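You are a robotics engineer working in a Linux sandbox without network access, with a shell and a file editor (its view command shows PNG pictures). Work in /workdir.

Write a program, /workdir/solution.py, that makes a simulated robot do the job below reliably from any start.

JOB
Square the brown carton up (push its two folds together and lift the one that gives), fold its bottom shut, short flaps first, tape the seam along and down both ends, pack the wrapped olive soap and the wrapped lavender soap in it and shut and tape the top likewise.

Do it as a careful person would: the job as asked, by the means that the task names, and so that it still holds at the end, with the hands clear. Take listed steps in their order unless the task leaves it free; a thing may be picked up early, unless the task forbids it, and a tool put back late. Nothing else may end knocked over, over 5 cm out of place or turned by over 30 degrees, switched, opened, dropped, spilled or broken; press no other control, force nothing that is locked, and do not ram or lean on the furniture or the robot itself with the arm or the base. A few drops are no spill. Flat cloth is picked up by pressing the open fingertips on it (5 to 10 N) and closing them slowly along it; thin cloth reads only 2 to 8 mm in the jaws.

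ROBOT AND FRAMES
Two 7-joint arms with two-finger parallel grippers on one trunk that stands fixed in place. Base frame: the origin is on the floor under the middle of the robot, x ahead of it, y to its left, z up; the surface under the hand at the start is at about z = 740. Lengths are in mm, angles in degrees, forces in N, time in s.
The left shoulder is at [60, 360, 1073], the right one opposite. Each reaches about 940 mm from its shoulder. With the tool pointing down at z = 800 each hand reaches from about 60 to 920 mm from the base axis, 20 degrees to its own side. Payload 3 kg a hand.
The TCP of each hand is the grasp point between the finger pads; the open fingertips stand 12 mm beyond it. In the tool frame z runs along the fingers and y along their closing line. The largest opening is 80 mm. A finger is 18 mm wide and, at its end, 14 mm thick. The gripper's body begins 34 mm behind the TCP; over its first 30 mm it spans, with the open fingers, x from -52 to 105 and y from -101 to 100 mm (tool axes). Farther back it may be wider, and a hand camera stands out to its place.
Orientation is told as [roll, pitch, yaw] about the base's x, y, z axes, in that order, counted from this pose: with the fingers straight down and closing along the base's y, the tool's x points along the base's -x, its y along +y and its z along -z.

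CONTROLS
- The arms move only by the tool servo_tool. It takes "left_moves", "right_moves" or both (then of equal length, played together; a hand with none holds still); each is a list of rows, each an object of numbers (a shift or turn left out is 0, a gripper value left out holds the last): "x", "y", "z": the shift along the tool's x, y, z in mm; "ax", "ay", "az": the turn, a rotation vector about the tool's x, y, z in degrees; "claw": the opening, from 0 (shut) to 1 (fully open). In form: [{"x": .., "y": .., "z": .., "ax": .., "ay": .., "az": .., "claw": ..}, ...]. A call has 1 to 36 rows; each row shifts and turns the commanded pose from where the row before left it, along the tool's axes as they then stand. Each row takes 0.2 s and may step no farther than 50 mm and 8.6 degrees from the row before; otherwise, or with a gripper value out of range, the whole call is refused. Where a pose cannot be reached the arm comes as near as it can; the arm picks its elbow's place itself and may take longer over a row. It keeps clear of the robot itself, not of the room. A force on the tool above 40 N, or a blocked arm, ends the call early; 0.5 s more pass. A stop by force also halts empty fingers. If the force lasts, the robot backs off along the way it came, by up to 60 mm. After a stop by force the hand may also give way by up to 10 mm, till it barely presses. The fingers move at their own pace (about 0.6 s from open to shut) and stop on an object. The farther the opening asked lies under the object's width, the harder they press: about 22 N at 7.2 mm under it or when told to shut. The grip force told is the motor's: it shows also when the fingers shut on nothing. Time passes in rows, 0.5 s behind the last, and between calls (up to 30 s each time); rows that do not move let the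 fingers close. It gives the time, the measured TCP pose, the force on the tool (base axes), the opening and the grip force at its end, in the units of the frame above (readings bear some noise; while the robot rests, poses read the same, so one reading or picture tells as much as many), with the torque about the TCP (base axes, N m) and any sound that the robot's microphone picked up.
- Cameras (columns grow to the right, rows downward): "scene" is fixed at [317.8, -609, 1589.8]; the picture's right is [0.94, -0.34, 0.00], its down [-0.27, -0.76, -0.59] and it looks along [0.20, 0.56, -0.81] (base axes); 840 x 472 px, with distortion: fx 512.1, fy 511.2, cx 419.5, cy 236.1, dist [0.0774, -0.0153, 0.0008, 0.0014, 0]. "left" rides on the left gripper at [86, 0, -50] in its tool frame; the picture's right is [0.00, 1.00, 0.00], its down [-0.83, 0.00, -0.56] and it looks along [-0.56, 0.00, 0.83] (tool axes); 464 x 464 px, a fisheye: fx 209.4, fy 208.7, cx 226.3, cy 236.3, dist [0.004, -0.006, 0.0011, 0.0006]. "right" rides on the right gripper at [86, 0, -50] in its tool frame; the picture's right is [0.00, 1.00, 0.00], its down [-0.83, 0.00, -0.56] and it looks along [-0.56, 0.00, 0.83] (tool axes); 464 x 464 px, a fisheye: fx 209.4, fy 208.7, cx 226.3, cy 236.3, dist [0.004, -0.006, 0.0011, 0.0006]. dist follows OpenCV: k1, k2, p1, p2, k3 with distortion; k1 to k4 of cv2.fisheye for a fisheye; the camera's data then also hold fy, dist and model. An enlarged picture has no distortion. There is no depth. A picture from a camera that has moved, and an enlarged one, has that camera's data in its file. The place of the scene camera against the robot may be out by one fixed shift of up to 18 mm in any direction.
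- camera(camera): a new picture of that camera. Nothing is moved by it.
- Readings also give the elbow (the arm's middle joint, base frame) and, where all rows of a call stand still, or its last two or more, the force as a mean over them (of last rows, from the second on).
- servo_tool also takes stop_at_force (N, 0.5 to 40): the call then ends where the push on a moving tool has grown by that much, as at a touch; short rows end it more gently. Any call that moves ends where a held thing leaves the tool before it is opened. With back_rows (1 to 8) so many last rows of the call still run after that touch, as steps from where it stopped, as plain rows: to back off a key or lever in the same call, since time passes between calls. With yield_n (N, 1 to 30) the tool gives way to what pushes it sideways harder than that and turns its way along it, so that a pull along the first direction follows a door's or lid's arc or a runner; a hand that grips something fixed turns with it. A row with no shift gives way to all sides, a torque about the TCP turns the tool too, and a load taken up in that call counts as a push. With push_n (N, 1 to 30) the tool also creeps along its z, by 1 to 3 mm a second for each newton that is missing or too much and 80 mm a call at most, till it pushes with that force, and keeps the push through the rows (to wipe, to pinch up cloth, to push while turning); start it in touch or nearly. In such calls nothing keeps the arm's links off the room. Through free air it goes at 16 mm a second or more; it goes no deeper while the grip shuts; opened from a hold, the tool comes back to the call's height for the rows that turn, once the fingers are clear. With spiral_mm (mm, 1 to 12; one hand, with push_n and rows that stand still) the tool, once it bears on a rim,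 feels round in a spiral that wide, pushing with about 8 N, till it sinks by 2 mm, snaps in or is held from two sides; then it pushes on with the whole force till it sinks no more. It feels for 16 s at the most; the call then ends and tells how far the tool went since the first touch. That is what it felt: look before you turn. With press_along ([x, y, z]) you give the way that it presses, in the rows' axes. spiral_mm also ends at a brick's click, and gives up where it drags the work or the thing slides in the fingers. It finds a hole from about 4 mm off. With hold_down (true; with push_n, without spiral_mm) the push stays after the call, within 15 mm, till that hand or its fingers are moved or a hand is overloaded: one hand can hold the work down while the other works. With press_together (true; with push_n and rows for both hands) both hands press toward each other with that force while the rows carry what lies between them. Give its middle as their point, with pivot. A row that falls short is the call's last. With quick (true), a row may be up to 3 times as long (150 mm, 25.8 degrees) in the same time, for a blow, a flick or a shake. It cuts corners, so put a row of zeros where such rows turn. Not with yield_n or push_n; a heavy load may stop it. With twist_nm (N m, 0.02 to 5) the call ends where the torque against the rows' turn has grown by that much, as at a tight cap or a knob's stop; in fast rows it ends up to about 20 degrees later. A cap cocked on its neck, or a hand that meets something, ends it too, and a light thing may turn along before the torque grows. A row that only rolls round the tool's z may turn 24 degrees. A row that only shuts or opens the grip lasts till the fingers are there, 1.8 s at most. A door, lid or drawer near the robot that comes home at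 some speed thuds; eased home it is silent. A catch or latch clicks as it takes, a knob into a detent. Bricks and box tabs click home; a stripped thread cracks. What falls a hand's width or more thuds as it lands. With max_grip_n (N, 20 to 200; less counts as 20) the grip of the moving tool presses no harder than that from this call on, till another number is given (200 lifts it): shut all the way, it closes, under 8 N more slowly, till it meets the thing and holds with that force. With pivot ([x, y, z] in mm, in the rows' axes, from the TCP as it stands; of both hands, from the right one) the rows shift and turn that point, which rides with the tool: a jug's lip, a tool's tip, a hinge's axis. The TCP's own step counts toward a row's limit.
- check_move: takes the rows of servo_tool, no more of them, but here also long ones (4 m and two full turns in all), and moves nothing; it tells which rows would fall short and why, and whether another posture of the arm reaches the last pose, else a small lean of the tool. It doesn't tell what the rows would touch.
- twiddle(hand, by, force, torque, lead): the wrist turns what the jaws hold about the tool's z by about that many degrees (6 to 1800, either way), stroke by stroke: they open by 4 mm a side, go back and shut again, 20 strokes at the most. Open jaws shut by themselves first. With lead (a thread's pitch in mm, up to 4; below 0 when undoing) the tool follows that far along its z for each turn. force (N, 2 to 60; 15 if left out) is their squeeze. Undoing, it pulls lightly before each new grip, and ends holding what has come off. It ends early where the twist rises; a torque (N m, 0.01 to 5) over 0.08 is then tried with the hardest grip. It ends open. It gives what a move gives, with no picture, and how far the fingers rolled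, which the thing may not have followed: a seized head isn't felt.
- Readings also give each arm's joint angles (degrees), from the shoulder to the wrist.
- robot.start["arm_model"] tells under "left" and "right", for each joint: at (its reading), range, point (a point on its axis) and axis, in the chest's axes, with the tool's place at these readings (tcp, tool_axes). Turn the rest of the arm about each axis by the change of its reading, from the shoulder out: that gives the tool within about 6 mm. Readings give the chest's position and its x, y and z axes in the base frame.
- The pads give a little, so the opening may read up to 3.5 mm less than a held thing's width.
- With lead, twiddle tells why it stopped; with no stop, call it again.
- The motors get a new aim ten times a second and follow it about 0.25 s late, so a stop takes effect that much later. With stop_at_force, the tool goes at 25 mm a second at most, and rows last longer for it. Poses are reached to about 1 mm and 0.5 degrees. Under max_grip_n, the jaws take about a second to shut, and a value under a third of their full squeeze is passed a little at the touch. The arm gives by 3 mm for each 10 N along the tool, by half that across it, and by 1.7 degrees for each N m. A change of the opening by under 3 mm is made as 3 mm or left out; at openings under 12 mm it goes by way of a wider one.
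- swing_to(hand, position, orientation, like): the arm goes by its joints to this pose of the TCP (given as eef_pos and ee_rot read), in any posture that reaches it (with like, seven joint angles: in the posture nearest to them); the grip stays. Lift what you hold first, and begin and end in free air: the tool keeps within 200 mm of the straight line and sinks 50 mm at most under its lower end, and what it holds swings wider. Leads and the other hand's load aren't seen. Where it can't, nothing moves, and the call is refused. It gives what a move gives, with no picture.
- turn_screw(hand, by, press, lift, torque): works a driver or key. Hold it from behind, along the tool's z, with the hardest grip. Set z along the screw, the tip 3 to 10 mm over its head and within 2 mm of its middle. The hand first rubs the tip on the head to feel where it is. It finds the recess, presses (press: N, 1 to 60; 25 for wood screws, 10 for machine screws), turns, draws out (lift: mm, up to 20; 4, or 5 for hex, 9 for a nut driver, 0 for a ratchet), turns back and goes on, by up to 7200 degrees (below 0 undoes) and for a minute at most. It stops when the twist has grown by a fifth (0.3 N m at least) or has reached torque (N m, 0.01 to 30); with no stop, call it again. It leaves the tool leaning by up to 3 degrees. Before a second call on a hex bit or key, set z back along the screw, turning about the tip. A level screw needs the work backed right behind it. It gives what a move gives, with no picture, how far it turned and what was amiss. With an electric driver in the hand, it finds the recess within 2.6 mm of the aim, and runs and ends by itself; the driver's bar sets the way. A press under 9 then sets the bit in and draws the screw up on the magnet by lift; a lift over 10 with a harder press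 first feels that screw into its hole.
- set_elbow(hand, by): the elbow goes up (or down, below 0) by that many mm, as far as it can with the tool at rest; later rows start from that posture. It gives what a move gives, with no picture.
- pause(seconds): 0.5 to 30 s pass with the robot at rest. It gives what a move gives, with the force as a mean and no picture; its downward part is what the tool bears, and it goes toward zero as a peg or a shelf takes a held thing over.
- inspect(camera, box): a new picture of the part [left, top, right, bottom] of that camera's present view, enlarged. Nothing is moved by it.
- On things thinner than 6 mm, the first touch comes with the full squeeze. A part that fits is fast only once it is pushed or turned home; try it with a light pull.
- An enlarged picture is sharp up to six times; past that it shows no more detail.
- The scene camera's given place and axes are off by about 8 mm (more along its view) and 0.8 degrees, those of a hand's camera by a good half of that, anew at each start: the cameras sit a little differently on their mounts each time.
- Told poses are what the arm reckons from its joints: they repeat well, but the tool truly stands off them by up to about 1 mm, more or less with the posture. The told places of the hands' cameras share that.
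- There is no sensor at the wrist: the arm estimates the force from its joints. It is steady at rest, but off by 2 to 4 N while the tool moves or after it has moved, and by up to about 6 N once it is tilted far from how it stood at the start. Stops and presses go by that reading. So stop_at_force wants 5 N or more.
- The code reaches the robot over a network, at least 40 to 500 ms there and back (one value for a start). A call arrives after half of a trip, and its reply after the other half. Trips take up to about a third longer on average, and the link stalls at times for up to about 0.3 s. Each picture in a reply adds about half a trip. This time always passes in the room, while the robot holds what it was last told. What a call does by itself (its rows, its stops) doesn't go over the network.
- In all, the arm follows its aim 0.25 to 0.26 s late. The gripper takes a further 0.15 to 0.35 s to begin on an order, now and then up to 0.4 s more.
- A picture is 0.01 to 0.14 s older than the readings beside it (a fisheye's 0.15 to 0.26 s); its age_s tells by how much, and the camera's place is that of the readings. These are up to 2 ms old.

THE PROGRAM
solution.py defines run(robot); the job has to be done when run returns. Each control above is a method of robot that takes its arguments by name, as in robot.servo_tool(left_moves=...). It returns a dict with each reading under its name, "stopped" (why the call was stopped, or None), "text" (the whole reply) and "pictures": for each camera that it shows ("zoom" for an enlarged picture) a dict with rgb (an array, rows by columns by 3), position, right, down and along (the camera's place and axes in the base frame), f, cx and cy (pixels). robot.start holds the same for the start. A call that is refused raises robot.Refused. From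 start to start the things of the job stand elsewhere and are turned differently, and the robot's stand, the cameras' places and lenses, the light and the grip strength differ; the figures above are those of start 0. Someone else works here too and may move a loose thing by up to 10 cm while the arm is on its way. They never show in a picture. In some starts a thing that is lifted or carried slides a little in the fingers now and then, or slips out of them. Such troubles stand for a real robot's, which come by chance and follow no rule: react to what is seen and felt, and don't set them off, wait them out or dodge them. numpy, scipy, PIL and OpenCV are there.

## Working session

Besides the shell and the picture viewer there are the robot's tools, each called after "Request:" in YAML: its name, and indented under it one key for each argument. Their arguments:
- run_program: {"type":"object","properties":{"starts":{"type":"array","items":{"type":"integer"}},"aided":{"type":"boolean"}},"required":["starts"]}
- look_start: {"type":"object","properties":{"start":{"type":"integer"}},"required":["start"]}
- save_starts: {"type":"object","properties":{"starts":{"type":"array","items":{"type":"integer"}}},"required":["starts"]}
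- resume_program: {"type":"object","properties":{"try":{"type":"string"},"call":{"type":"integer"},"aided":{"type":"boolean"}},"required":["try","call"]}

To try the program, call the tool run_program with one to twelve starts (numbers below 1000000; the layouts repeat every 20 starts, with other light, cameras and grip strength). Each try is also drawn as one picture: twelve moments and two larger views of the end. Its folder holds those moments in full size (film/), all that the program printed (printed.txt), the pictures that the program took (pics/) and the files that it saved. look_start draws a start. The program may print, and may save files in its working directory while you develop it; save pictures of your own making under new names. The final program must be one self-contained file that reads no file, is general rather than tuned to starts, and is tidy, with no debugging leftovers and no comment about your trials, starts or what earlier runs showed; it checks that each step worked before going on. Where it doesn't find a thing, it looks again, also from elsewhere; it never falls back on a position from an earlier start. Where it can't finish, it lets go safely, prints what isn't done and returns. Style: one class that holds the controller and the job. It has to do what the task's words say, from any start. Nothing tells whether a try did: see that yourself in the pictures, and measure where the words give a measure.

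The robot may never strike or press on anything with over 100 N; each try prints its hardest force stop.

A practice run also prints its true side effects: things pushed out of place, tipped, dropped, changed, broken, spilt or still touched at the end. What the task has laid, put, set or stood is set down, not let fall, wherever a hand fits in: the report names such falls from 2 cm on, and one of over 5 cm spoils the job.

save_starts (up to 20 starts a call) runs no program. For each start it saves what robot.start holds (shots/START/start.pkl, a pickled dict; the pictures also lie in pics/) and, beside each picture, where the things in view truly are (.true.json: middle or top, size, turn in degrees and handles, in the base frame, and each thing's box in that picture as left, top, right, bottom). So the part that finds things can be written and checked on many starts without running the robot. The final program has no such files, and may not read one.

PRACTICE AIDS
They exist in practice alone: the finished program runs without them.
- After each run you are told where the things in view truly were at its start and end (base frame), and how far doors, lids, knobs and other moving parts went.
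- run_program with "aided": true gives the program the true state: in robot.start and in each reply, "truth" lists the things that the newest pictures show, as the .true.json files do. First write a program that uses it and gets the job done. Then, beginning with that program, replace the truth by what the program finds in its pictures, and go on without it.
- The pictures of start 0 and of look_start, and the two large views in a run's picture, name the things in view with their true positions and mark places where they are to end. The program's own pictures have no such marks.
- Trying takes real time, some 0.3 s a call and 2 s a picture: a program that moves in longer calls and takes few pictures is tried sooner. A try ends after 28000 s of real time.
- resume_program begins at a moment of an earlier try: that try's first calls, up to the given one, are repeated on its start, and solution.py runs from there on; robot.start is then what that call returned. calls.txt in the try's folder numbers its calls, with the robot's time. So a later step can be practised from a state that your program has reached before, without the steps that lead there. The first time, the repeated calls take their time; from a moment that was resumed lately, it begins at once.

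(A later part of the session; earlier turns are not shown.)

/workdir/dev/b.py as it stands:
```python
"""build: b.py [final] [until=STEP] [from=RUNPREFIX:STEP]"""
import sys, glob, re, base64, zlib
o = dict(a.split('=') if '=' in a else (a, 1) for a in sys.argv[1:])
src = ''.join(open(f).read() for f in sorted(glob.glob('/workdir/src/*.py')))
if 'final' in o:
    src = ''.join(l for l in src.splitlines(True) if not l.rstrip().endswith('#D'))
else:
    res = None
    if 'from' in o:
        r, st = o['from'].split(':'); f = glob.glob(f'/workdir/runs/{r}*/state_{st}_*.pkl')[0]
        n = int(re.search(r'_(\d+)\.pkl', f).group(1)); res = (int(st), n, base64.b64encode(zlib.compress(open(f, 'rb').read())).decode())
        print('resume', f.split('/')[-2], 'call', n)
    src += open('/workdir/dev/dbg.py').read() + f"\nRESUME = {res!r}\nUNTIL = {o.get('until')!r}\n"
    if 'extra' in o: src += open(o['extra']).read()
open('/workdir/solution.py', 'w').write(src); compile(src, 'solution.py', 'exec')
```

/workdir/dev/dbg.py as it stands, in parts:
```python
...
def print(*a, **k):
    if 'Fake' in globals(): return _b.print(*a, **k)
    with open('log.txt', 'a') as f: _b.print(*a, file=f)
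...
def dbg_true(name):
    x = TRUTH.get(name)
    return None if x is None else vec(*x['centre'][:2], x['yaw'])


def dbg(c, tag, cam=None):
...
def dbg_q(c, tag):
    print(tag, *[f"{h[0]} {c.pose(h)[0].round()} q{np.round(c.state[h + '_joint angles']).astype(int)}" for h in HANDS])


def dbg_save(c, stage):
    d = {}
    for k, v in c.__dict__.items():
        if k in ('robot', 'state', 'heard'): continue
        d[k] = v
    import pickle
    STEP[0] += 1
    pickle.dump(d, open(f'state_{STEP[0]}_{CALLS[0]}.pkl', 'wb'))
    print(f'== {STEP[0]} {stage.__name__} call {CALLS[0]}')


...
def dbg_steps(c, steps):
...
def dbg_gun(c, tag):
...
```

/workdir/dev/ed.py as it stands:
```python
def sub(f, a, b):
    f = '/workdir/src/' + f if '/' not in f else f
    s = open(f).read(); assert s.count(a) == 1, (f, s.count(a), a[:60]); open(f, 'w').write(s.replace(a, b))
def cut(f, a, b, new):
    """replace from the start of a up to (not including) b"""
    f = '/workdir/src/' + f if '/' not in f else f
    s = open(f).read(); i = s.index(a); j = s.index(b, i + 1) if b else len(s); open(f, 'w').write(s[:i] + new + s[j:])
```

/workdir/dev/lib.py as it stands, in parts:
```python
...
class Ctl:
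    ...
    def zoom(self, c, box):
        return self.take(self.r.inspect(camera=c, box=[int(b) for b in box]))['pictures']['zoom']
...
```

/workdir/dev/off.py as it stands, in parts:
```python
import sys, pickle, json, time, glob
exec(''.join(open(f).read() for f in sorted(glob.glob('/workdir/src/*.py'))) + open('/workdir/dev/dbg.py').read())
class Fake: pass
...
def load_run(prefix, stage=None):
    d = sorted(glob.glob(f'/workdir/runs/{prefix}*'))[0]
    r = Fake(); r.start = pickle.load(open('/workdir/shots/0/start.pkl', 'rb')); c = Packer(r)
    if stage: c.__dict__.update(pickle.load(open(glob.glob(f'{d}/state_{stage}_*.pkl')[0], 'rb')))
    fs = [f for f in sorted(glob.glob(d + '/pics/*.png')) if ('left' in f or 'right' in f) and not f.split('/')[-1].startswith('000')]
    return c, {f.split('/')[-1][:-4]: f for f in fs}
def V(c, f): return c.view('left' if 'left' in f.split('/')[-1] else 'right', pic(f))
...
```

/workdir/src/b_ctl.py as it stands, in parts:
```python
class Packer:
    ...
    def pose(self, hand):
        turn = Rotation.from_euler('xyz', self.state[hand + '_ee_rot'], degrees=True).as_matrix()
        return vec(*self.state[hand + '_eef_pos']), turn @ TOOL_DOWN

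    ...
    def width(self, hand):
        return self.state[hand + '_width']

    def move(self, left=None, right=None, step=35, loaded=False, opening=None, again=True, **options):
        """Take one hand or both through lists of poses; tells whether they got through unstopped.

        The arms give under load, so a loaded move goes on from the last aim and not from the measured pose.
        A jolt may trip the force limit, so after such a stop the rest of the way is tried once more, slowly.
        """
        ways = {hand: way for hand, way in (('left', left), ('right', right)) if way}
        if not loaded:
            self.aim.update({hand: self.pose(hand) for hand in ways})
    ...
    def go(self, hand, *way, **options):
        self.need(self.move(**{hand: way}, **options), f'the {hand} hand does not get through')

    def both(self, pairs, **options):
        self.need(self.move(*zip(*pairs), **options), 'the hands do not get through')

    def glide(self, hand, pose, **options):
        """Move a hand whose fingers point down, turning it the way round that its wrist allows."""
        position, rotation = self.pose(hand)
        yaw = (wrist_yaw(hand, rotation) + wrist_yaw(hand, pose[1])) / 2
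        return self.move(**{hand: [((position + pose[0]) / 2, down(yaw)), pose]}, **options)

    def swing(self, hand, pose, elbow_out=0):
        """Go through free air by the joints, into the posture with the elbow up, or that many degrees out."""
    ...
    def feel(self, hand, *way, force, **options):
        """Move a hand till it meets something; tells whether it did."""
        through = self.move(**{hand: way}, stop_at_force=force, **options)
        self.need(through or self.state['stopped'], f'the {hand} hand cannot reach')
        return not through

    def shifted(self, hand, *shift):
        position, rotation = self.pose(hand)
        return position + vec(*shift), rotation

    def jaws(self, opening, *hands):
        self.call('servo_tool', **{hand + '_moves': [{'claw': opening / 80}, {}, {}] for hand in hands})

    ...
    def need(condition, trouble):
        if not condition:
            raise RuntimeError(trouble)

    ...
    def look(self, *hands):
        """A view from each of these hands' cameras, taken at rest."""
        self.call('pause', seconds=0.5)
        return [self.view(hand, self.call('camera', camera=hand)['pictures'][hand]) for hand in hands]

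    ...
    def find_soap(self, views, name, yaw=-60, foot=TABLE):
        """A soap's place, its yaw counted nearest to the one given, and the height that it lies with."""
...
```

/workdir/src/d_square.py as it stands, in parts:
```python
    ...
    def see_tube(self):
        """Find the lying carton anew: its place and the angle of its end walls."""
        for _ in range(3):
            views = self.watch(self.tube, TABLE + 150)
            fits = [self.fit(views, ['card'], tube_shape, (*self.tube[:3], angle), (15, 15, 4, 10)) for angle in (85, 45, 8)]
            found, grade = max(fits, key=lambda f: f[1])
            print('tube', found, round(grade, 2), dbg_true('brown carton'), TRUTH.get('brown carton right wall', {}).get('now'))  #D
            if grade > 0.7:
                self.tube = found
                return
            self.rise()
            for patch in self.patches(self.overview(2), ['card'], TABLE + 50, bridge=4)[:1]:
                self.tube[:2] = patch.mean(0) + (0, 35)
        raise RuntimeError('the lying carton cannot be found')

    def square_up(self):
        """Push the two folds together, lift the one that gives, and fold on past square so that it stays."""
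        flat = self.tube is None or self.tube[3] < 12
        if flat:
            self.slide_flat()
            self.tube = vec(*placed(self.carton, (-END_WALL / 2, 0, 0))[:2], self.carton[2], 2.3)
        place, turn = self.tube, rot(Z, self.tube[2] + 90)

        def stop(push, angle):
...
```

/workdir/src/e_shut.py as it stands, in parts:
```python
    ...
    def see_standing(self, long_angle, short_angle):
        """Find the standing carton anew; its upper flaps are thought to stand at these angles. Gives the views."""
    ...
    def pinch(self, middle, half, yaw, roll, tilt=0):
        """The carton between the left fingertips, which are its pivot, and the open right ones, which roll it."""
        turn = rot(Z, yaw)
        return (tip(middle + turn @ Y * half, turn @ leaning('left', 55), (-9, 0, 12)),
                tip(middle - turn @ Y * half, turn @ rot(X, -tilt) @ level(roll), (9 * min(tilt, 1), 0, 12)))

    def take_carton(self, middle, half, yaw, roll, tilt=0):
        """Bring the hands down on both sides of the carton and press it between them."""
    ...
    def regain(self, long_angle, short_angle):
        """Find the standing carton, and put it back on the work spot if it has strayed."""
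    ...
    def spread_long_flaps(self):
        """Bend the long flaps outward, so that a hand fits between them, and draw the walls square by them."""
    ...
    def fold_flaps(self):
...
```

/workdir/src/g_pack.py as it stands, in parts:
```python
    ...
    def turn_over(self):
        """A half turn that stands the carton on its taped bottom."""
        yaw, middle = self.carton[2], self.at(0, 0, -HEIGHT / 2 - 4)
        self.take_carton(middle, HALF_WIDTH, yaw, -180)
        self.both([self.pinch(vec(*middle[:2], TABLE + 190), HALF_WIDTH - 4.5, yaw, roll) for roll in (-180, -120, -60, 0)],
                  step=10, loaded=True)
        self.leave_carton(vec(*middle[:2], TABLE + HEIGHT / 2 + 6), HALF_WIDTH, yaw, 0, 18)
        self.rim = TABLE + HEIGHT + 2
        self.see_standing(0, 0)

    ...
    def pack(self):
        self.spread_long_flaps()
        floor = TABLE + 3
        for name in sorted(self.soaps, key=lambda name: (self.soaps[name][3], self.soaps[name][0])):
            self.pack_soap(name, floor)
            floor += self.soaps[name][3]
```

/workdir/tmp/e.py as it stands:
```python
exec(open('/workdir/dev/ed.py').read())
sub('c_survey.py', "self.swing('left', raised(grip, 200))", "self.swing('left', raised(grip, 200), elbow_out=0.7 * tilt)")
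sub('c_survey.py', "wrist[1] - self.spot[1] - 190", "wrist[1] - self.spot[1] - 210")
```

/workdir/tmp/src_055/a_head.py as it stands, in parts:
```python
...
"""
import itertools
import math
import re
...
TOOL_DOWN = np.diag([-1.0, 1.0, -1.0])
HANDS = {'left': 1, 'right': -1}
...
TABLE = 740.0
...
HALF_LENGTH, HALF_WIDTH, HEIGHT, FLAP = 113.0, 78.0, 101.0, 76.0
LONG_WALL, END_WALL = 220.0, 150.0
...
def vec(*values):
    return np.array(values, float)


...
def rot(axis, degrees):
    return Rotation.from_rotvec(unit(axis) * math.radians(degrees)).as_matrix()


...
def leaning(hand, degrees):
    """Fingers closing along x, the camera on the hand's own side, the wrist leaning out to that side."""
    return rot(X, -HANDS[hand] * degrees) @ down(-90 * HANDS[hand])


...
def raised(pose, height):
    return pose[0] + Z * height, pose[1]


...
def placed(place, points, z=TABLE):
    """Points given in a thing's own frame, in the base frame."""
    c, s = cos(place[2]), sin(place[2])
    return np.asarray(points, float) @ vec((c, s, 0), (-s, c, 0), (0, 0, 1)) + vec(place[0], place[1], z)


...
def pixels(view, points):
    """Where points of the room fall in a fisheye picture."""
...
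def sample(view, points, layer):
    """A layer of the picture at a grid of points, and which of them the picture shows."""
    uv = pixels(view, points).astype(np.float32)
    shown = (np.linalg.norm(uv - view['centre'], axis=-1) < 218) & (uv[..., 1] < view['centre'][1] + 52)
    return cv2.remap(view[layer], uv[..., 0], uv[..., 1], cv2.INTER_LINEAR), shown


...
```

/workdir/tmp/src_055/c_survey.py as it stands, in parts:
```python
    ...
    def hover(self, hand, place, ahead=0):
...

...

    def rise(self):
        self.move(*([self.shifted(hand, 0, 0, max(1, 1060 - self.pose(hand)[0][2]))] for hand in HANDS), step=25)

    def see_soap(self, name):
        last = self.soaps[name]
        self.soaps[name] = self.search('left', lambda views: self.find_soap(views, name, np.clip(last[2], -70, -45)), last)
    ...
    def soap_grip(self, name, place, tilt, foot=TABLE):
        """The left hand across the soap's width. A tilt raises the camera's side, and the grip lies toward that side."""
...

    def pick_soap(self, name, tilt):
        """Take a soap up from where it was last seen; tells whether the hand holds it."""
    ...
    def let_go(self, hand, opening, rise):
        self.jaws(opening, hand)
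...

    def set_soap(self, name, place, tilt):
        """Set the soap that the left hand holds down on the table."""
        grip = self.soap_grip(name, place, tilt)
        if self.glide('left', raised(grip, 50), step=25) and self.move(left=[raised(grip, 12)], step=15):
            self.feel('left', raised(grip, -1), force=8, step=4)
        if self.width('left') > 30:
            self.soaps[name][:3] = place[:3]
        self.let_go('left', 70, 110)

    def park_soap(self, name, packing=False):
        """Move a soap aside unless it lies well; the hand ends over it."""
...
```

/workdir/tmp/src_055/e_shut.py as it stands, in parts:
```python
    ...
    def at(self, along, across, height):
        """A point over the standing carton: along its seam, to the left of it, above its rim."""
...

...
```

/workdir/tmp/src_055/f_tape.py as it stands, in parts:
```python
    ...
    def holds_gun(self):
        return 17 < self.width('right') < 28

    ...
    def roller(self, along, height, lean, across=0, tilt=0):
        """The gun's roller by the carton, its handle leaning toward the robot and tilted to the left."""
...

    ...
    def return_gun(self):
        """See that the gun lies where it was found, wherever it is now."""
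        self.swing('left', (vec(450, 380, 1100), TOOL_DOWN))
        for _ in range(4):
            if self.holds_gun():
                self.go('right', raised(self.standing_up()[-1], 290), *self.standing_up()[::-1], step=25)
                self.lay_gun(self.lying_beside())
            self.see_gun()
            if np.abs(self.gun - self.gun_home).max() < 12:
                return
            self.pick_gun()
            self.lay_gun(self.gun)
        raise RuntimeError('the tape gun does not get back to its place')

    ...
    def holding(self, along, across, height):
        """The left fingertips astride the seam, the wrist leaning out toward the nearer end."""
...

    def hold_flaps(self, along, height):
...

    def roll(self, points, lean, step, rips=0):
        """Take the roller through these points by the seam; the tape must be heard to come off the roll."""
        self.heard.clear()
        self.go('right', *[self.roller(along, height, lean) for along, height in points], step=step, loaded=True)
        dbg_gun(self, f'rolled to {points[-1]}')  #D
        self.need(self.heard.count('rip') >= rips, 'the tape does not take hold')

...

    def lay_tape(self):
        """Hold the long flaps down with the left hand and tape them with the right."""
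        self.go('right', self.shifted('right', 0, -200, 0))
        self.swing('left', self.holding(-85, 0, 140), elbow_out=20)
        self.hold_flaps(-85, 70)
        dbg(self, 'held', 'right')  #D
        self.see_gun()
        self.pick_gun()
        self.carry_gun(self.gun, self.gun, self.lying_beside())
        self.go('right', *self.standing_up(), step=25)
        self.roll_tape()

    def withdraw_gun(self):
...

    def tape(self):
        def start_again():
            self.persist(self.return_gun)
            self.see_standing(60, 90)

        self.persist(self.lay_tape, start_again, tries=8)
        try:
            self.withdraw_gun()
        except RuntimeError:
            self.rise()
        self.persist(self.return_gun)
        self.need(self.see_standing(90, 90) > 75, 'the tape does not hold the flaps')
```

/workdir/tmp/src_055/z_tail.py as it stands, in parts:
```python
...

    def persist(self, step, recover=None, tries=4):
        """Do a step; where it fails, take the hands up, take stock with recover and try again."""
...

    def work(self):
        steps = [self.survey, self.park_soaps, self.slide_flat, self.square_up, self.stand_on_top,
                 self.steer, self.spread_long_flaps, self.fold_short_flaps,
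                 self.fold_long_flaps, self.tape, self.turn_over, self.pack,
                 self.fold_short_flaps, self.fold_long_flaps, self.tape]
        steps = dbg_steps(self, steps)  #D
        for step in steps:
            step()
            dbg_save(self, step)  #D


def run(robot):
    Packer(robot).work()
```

```bash
cd /workdir; cat > tmp/t9.py <<'E'
exec(open('/workdir/dev/off.py').read())
for d in sorted(glob.glob('runs/04[78]*') + glob.glob('runs/05[05]*')):
    name = d[5:]; zs = sorted(glob.glob(f'/workdir/{d}/pics/*zoom.png'))
    for k in range(0, len(zs), 2):
        st = [s for s in (10, 15) if glob.glob(f'{d}/state_{s}_*.pkl')][min(k // 2, 1):][:1] or [14]
        c, fs = load_run(name, st[0]); out = []
        for f, e, hand in zip(zs[k:k + 2], (1, -1), HANDS):
            v = V(c, [g for g in sorted(glob.glob(f'/workdir/{d}/pics/*{hand}.png')) if g < f][-1])
            def cover(P):
                b, shown = sample(v, placed(c.carton, P, c.rim), 'chroma'); b = b[..., 1]
                return np.where(shown.all(0), b[[0, 3]].mean(0) - b[[1, 2]].mean(0), -1)
            wall = cover(vec(*([(e * 113, y, z) for z in range(-10, -41, -6)] for y in (-42, -10, 10, 42))))
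            top = cover(vec(*([(e * x, y, 2) for x in range(0, 101, 20)] for y in (-42, -10, 10, 42))))
            out.append(f'{(wall * 100).round().astype(int)} {(top * 100).round().astype(int)}')
        print(name, st[0], *out)
E
python3 tmp/t9.py
```

```text
047_start0 10 [-100 -100 -100   25   26   25] [-100 -100 -100 -100 -100 -100] [-100 -100 -100 -100   -1    1] [-100 -100 -100 -100 -100 -100]
047_start10 10 [-100 -100 -100   39   39   37] [-100 -100 -100 -100 -100 -100] [-100 -100 -100   32   34   33] [-100 -100 -100 -100 -100 -100]
047_start13 10 [-100 -100 -100   25   28   15] [-100 -100 -100 -100 -100 -100] [-100 -100 -100    0   -1   -2] [-100 -100 -100 -100 -100 -100]
047_start2 10 [-100 -100   14   14   17   13] [-100 -100 -100 -100 -100 -100] [-100 -100 -100   38   35   34] [-100 -100 -100 -100 -100 -100]
047_start5 10 [-100 -100 -100 -100   27   26] [-100 -100 -100 -100 -100 -100] [-100 -100 -100   35   36   33] [-100 -100 -100 -100 -100 -100]
050_start17 10 [68 69 66 65 61 68] [49 49 50 52 51 53] [31 30 26 29 30 34] [31 32 46 47 48 51]
055_start11 10 [-100   22   20   23   24   14] [-100 -100 -100 -100 -100 -100] [-100 -100   33   35   32   32] [-100 -100 -100 -100 -100 -100]
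055_start11 15 [-100 -100   32   31   33   29] [-100 -100 -100 -100 -100 -100] [-100 -100   35   35   35   35] [-100 -100 -100 -100 -100 -100]
055_start14 10 [-100 -100   30   29   32   28] [-100 -100 -100 -100 -100 -100] [-100   59   55   53   54   51] [-100 -100 -100 -100 -100 -100]
055_start14 15 [-100   47   47   48   49   44] [-100 -100 -100 -100 -100 -100] [-100   49   53   52   47   48] [-100 -100 -100 -100 -100 -100]
055_start9 10 [-100 -100 -100    7    7    3] [-100 -100 -100 -100 -100 -100] [-100 -100   43   42   43   42] [-100 -100 -100 -100 -100 -100]
055_start9 15 [-100 -100 -100   31   34   34] [-100 -100 -100 -100 -100 -100] [-100 -100 -100   43   43   44] [-100 -100 -100 -100 -100 -100]
```

```bash
cd /workdir; python3 - <<'E'
exec(open('/workdir/dev/ed.py').read())
F = 'f_tape.py'
cut(F, "    def roll(self, points", "    def lay_tape(self)", '''    def roll(self, points, lean, step, paying_out=False):
        """Take the roller through these points by the seam; tape that is paid out must be heard to leave the roll."""
        self.heard.clear()
        self.go('right', *[self.roller(along, height, lean) for along, height in points], step=step, loaded=True)
        dbg_gun(self, f'rolled to {points[-1]}')  #D
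        self.need('rip' in self.heard or not paying_out, 'the tape does not take hold')

    def roll_tape(self):
        """Roll tape up the far end, along the seam and down the near end; on top it stops short of the bottom's tape."""
        grip, tail = self.width('right'), -48 if self.rim < TABLE + HEIGHT + 10 else -68
        self.go('right', self.roller(145, tail, 0, -110, 25), self.roller(145, tail, 0), step=20)
        dbg_q(self, 'q'); dbg_gun(self, 'start')  #D
        self.roll(((130, tail), (112, tail), (105, -6), (113, 20), (104, 20)), 0, 3.5, paying_out=True)
        self.need(self.feel('right', self.roller(104, 0, 0), force=7, step=1.5, loaded=True),
                  'the roller does not meet the carton')
        self.gun_slip += self.pose('right')[0][2] - self.roller(104, 13.5, 0)[0][2]
        dbg_gun(self, f'touch {self.gun_slip:.1f}')  #D
        self.roll(((104, 11), (20, 11)), 0, 8, paying_out=True)
        self.need(self.width('right') < grip + 2, 'the roller is caught')
        self.go('left', self.holding(-85, 0, 30), self.holding(-55, 140, 60), self.holding(80, 190, 70), step=20)
        self.roll(((-30, 11), (-100, 11)), 10, 10, paying_out=True)
        self.go('right', *[self.roller(-100, 11.5, lean) for lean in range(16, 77, 5)], step=20, loaded=True)
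        self.hold_flaps(80, 30)
        dbg_q(self, 'q')  #D
        self.roll(((-116, 11.5), (-124, 9), (-129, 2), (-127, -4), (-119, -3), (-116, tail + 11)), 76, 4.5)
        self.cut_tape(tail + 19)

    def cut_tape(self, height):
        """Raise the handle, the roller bearing on the near end, till the blade meets the tape."""
        self.go('right', self.roller(-113, height - 5, 66), self.roller(-110, height - 1, 57), step=5, loaded=True)
        self.heard.clear()
        for lean in range(52, 35, -4):
            self.go('right', self.roller(-108, height, lean), step=4, loaded=True)
            dbg_gun(self, f'blade {lean}')  #D
            if 'snap' in self.heard:
                break
        self.go('right', self.roller(-155, height, lean), step=8, loaded=True)

''')
cut(F, "    def tape(self)", None, '''    def check_tape(self):
        """See from both ends that tape lies along the seam and down each end: it stands out from the card beside it."""
        self.see_standing(90, 90)
        self.need(self.flap_angle > 62, 'the tape does not hold the flaps')
        turn = rot(Z, self.carton[2] - 35)
        self.both([[(self.at(side * 190, side * 110, 190), turn @ leaning(hand, 18)) for hand, side in HANDS.items()]])
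        views = self.look(*HANDS)

        def contrast(view, line):
            points = self.at(0, 0, 0) + vec(*([(x, y, z) for x, z in line] for y in (-42, -10, 10, 42))) @ rot(Z, -self.carton[2])
            layers = sample(view, points, 'chroma')[0][..., 1], np.log(sample(view, points, 'grey')[0] + 2.0)
            return np.abs([layer[[1, 2]].mean(0) - layer[[0, 3]].mean(0) for layer in layers]).max(0)

        seam = np.maximum(*(contrast(view, [(x, 2) for x in range(-100, 101, 10)]) for view in views))
        ends = [contrast(view, [(side * HALF_LENGTH, z) for z in range(-12, -37, -6)]) for view, side in zip(views, (1, -1))]
        print('tape', (np.percentile(seam, (0, 50)) * 100).round(), (vec(*ends) * 100).round().tolist())  #D
        self.need(np.mean(seam > 0.15) > 0.9 and np.all(np.mean(vec(*ends) > 0.06, axis=1) > 0.7), 'the tape has gaps')

    def tape(self):
        def attempt():
            self.lay_tape()
            with contextlib.suppress(RuntimeError):
                self.withdraw_gun()
            self.persist(self.return_gun)
            self.check_tape()

        def start_again():
            self.persist(self.return_gun)
            self.regain(60, 90)

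        self.persist(attempt, start_again, tries=7)

''')
sub(F, """        self.swing('left', (vec(450, 380, 1100), TOOL_DOWN))
""", """        self.rise()
        self.swing('left', (vec(450, 380, 1100), TOOL_DOWN))
""")
sub('a_head.py', "import itertools\n", "import contextlib\nimport itertools\n")
sub('c_survey.py', """    def rise(self):
""", """    def rise(self):
        \"\"\"Take both hands straight up; the left one first lets go of a flap.\"\"\"
        if 1.5 < self.width('left') < 10:
            self.jaws(40, 'left')
""")
sub('g_pack.py', "        self.spread_long_flaps()\n", "        self.persist(self.spread_long_flaps, lambda: self.regain(-20, 0))\n")
cut('z_tail.py', "    def work(self)", "def run(", '''    def shut_bottom(self):
        self.persist(self.stand_on_top, self.see_tube)
        self.persist(self.steer, lambda: self.see_standing(0, 0))
        self.persist(self.spread_long_flaps, lambda: self.regain(-20, 0))
        self.fold_flaps()

    def clear_hands(self):
        """Set down whatever the hands still hold, and take them up."""
        with contextlib.suppress(RuntimeError, self.robot.Refused):
            if self.holds_gun():
                self.return_gun()
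        for hand in HANDS:
            with contextlib.suppress(RuntimeError, self.robot.Refused):
                if self.state[hand + '_grip_force'] > 10 and self.width(hand) > 10:
                    self.feel(hand, self.shifted(hand, 0, 0, TABLE - self.pose(hand)[0][2]), force=8, step=5)
                    self.jaws(self.width(hand) + 14, hand)
        with contextlib.suppress(self.robot.Refused):
            self.rise()

    def work(self):
        steps = [('finding the things', self.survey),
                 ('setting the soaps aside', lambda: self.persist(self.park_soaps)),
                 ('squaring the carton up', lambda: self.persist(self.square_up, self.see_lying)),
                 ('folding the bottom shut', self.shut_bottom),
                 ('taping the bottom', self.tape),
                 ('turning the carton over', self.turn_over),
                 ('packing the soaps', self.pack),
                 ('folding the top shut', self.fold_flaps),
                 ('taping the top', self.tape)]
        steps = dbg_steps(self, steps)  #D
        try:
            while steps:
                steps[0][1]()
                dbg_save(self, steps[0][0])  #D
                steps.pop(0)
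            print('The carton is packed and taped shut.')
        except (RuntimeError, self.robot.Refused) as trouble:
            dbg_fail(self, trouble)  #D
            print(f'Stopping, as {trouble}. Not done: ' + ', '.join(name for name, _ in steps) + '.')
        self.clear_hands()


''')
sub('d_square.py', "    def square_up(self):", '''    def see_lying(self):
        if self.tube is not None:
            self.see_tube()
            self.carton = vec(*placed(self.tube, (END_WALL / 2, 0, 0))[:2], self.tube[2])

    def square_up(self):''')
cut('g_pack.py', "        yaw, middle = self.carton[2]", "        self.both([self.pinch(vec(*middle[:2], TABLE + 190)", '''        self.persist(lambda: self.take_carton(self.at(0, 0, -HEIGHT / 2 - 4), HALF_WIDTH, self.carton[2], -180),
                     lambda: self.regain(90, 90))
        yaw, middle = self.carton[2], self.at(0, 0, 0)
''')
sub('/workdir/dev/dbg.py', "{stage.__name__}", "{stage}")
open('/workdir/dev/dbg.py', 'a').write('''

def dbg_fail(c, e):
    import traceback
    _b.print('FAILED', e); print('FAILED', e, [f.name for f in traceback.extract_tb(e.__traceback__)][1:]); dbg_q(c, 'q')
''')
E
cat > tmp/t10.py <<'E'
exec(open('/workdir/dev/off.py').read())
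c, fs = load_run('055_start14', 10)
for hand, side in HANDS.items():
    p, R = c.at(side * 190, side * 110, 190), rot(Z, c.carton[2] - 35) @ leaning(hand, 18)
    v = dict(position=p + R @ vec(86, 0, -50), axes=R @ np.column_stack([(0, 1, 0), (-0.83, 0, -0.56), (-0.56, 0, 0.83)]), dist=np.zeros(4), focal=vec(209, 209), centre=vec(226, 236))
    print(p, pixels(v, [c.at(side * x, y, z) for x, y, z in ((113, 42, -36), (113, -42, -36), (100, 0, 0), (0, 0, 0), (-100, 0, 0))]).round().tolist())
E
python3 tmp/t10.py; cat src/g_pack.py | head -16
```

```text
[ 583.3  370.2 1107. ] [[210.0, 187.0], [240.0, 218.0], [219.0, 223.0], [174.0, 245.0], [142.0, 261.0]]
[ 316.6   21.3 1107. ] [[240.0, 218.0], [210.0, 187.0], [219.0, 223.0], [174.0, 245.0], [142.0, 261.0]]
    # ---- packing ----

    def turn_over(self):
        """A half turn that stands the carton on its taped bottom."""
        self.persist(lambda: self.take_carton(self.at(0, 0, -HEIGHT / 2 - 4), HALF_WIDTH, self.carton[2], -180),
                     lambda: self.regain(90, 90))
        yaw, middle = self.carton[2], self.at(0, 0, 0)
        self.both([self.pinch(vec(*middle[:2], TABLE + 190), HALF_WIDTH - 4.5, yaw, roll) for roll in (-180, -120, -60, 0)],
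                  step=10, loaded=True)
        self.leave_carton(vec(*middle[:2], TABLE + HEIGHT / 2 + 6), HALF_WIDTH, yaw, 0, 18)
        self.rim = TABLE + HEIGHT + 2
        self.see_standing(0, 0)

    def pack_soap(self, name, floor):
        """Lay a soap across the middle of the carton, clear of the short flaps' swing."""
        def over(foot):
```

```bash
cd /workdir; python3 - <<'E'
exec(open('/workdir/dev/ed.py').read())
sub('f_tape.py', "self.at(0, 0, 0) + vec(*([(x, y, z) for x, z in line] for y in (-42, -10, 10, 42))) @ rot(Z, -self.carton[2])", "placed(self.carton, [[(x, y, z) for x, z in line] for y in (-42, -10, 10, 42)], self.rim)")
sub('b_ctl.py', '''    def move(self, left=None''', '''    def grips(self, hand):
        """Whether the hand is shut on something thicker than card."""
        return self.width(hand) > 10 and self.state[hand + '_grip_force'] > 10

    def move(self, left=None''')
sub('z_tail.py', "if self.state[hand + '_grip_force'] > 10 and self.width(hand) > 10:", "if self.grips(hand):")
sub('f_tape.py', "return 17 < self.width('right') < 28", "return self.grips('right') and 17 < self.width('right') < 28")
cut('c_survey.py', "        if self.glide('left', raised(grip, 50), step=25) and", "        self.let_go('left', 70, 110)", '''        if self.glide('left', raised(grip, 50), step=25):
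            self.move(left=[raised(grip, 12)], step=15)
        if self.grips('left'):
            self.move(left=[self.shifted('left', 0, 0, grip[0][2] - 1 - self.pose('left')[0][2])], stop_at_force=8, step=4)
            self.soaps[name][:3] = place[:3]
''')
cut('g_pack.py', "    def pack_soap(self", None, '''    def packed(self, name, floor):
        """Whether this soap is seen in the carton."""
        self.hover('left', self.carton - (0, 0, 90))
        views = self.look('left')
        for foot in (floor, TABLE + 3):
            found = self.find_soap(views, name, foot=foot)
            print('inside', found, dbg_true(f'wrapped {name} soap'))  #D
            if found is not None and np.linalg.norm(found[:2] - self.carton[:2]) < 90:
                self.soaps[name] = found
                return True
        return False

    def pack_soap(self, name, floor):
        """Lay a soap across the middle of the carton, clear of the short flaps' swing."""
        def over(foot):
            return self.soap_grip(name, self.carton - (0, 0, 90), 30, foot)

        self.go('right', self.shifted('right', 0, -200, 0))
        self.park_soap(name, packing=True)
        self.need(self.pick_soap(name, 30), 'the fingers lose the soap')
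        self.go('left', self.shifted('left', 0, 15, self.rim + 60 - TABLE))
        self.need(self.swing('left', over(self.rim + 110), elbow_out=35), 'the soap does not get to the carton')
        self.go('left', over(self.rim), step=20)
        self.feel('left', over(TABLE), force=8, step=4)
        dbg(self, f'set {self.pose("left")[0][2] - over(0)[0][2]:.1f} {self.width("left")}'); dbg_q(self, 'q')  #D
        self.need(self.pose('left')[0][2] < over(floor + 18)[0][2], 'the soap does not go into the carton')
        self.jaws(64, 'left')
        self.go('left', over(self.rim + 110), step=15)
        self.need(self.packed(name, floor), 'the soap is not seen in the carton')

    def pack(self):
        def pack_next():
            if not (strayed and self.packed(name, floor)):
                self.pack_soap(name, floor)

        def put_back():
            strayed.append(name)
            if self.grips('left'):
                self.swing('left', raised(self.soap_grip(name, self.soaps[name], 30), 220), elbow_out=20)
                self.set_soap(name, self.soaps[name], 30)
                self.rise()
            self.jaws(70, 'left')
            self.regain(-42, 0)

        self.persist(self.spread_long_flaps, lambda: self.regain(-20, 0))
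        floor = TABLE + 3
        for name in sorted(self.soaps, key=lambda name: (self.soaps[name][3], self.soaps[name][0])):
            strayed = []
            self.persist(pack_next, put_back, tries=6)
            self.see_standing(-42, 0)
            floor += self.soaps[name][3]

''')
E
grep -n "def hover" -A3 src/c_survey.py; sed -n '/^== 11/,/^== 12/p' runs/055_start9/log.txt | cut -c1-120 | head -8; grep -E '^(24[0-9]|25[0-9]) ' runs/055_start14/q.txt | cut -c1-90
```

```text
89:    def hover(self, hand, place, ahead=0):
90-        self.swing(hand, (placed(place, (ahead, 0, 220)), rot(Z, place[2]) @ rot(Y, 15) @ TOOL_DOWN))
91-
92-    def search(self, hand, find, last, ahead=0):
== 11 turn_over call 235
[238|431s] spread FL [-2. -0.  5.] FR [-1.  1.  8.]
[244] standing [552.7  99.4  13.3 -39.7  -1.2] 0.93 err [ 0.7 -1.6  0.3] W87 b:90,90,90,90 t:0,-0,-39,-40
olive [410.9 430.1 -40.2  40. ] [410. 430. 140.]
park olive [410.9 430.1 -40.2  40. ] [410.9 430.1 -40.2]
   STOP 257 stopped in row 26 (left hand): the force on the tool changed by as much as  FL [ 2. -0. -3.] FR [-1. -1.  1.
[257|467s] set 744.0 51.8 C [573.0, 27.0, 792.0] y-167.0 t90 W87 b:90,nan,90,90 t:0,-0,-39,-40 FL [ 2. -0. -3.] FR [-1. 
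q l [547. 122. 777.] q[ 18  39  14 109 -35  61 -21] r [ 553. -258. 1062.] q[  5  -8   2 130  18  57 -92]
240 swing 427.6 l [520, 448, 972] [-6, 11, -3, 117, -4, 82, -8] 0 r [457, -161, 1062] [31,
241 servo 429.5 l [520, 447, 804] [-9, 28, 0, 120, -5, 61, -6] 70 r [457, -161, 1062] [31,
242 servo 431.4 l [520, 448, 773] [-9, 32, 0, 119, -5, 58, -6] 70 r [457, -161, 1062] [31,
243 servo 433.0 l [520, 447, 773] [-9, 32, -1, 119, -5, 58, -5] 52 r [457, -161, 1062] [31
244 servo 434.3 l [519, 449, 823] [-9, 26, -1, 120, -5, 63, -6] 52 r [457, -161, 1062] [31
245 servo 435.9 l [520, 466, 986] [-9, 10, -1, 116, -5, 83, -10] 52 r [457, -161, 1062] [3
246 swing 437.5 l [446, 220, 986] [10, -3, 18, 134, -18, 74, -30] 52 r [457, -162, 1062] [
247 servo 439.3 l [446, 220, 876] [10, 10, 17, 137, -25, 60, -22] 52 r [457, -161, 1062] [
248 servo 445.2 l [447, 220, 777] [12, 24, 13, 135, -34, 50, -14] 52 r [457, -161, 1062] [
250 servo 446.9 l [447, 220, 777] [12, 24, 13, 135, -34, 50, -14] 64 r [457, -161, 1062] [
251 servo 450.2 l [446, 220, 985] [10, -3, 17, 134, -18, 73, -30] 64 r [457, -161, 1062] [
252 swing 451.6 l [456, 198, 960] [27, -5, -1, 141, -12, 56, -34] 64 r [457, -161, 1062] [
255 swing 455.3 l [456, 358, 1063] [-6, -25, 0, 146, 17, 62, -104] 64 r [457, -161, 1062] 
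256 swing 456.6 l [456, 359, 1063] [-6, -25, 0, 146, 17, 62, -104] 64 r [456, 39, 1062] [3
```

```bash
cd /workdir; python3 dev/b.py; python3 -m pyflakes solution.py 2>&1 | head
```

```text
python3.13: No module named pyflakes
```

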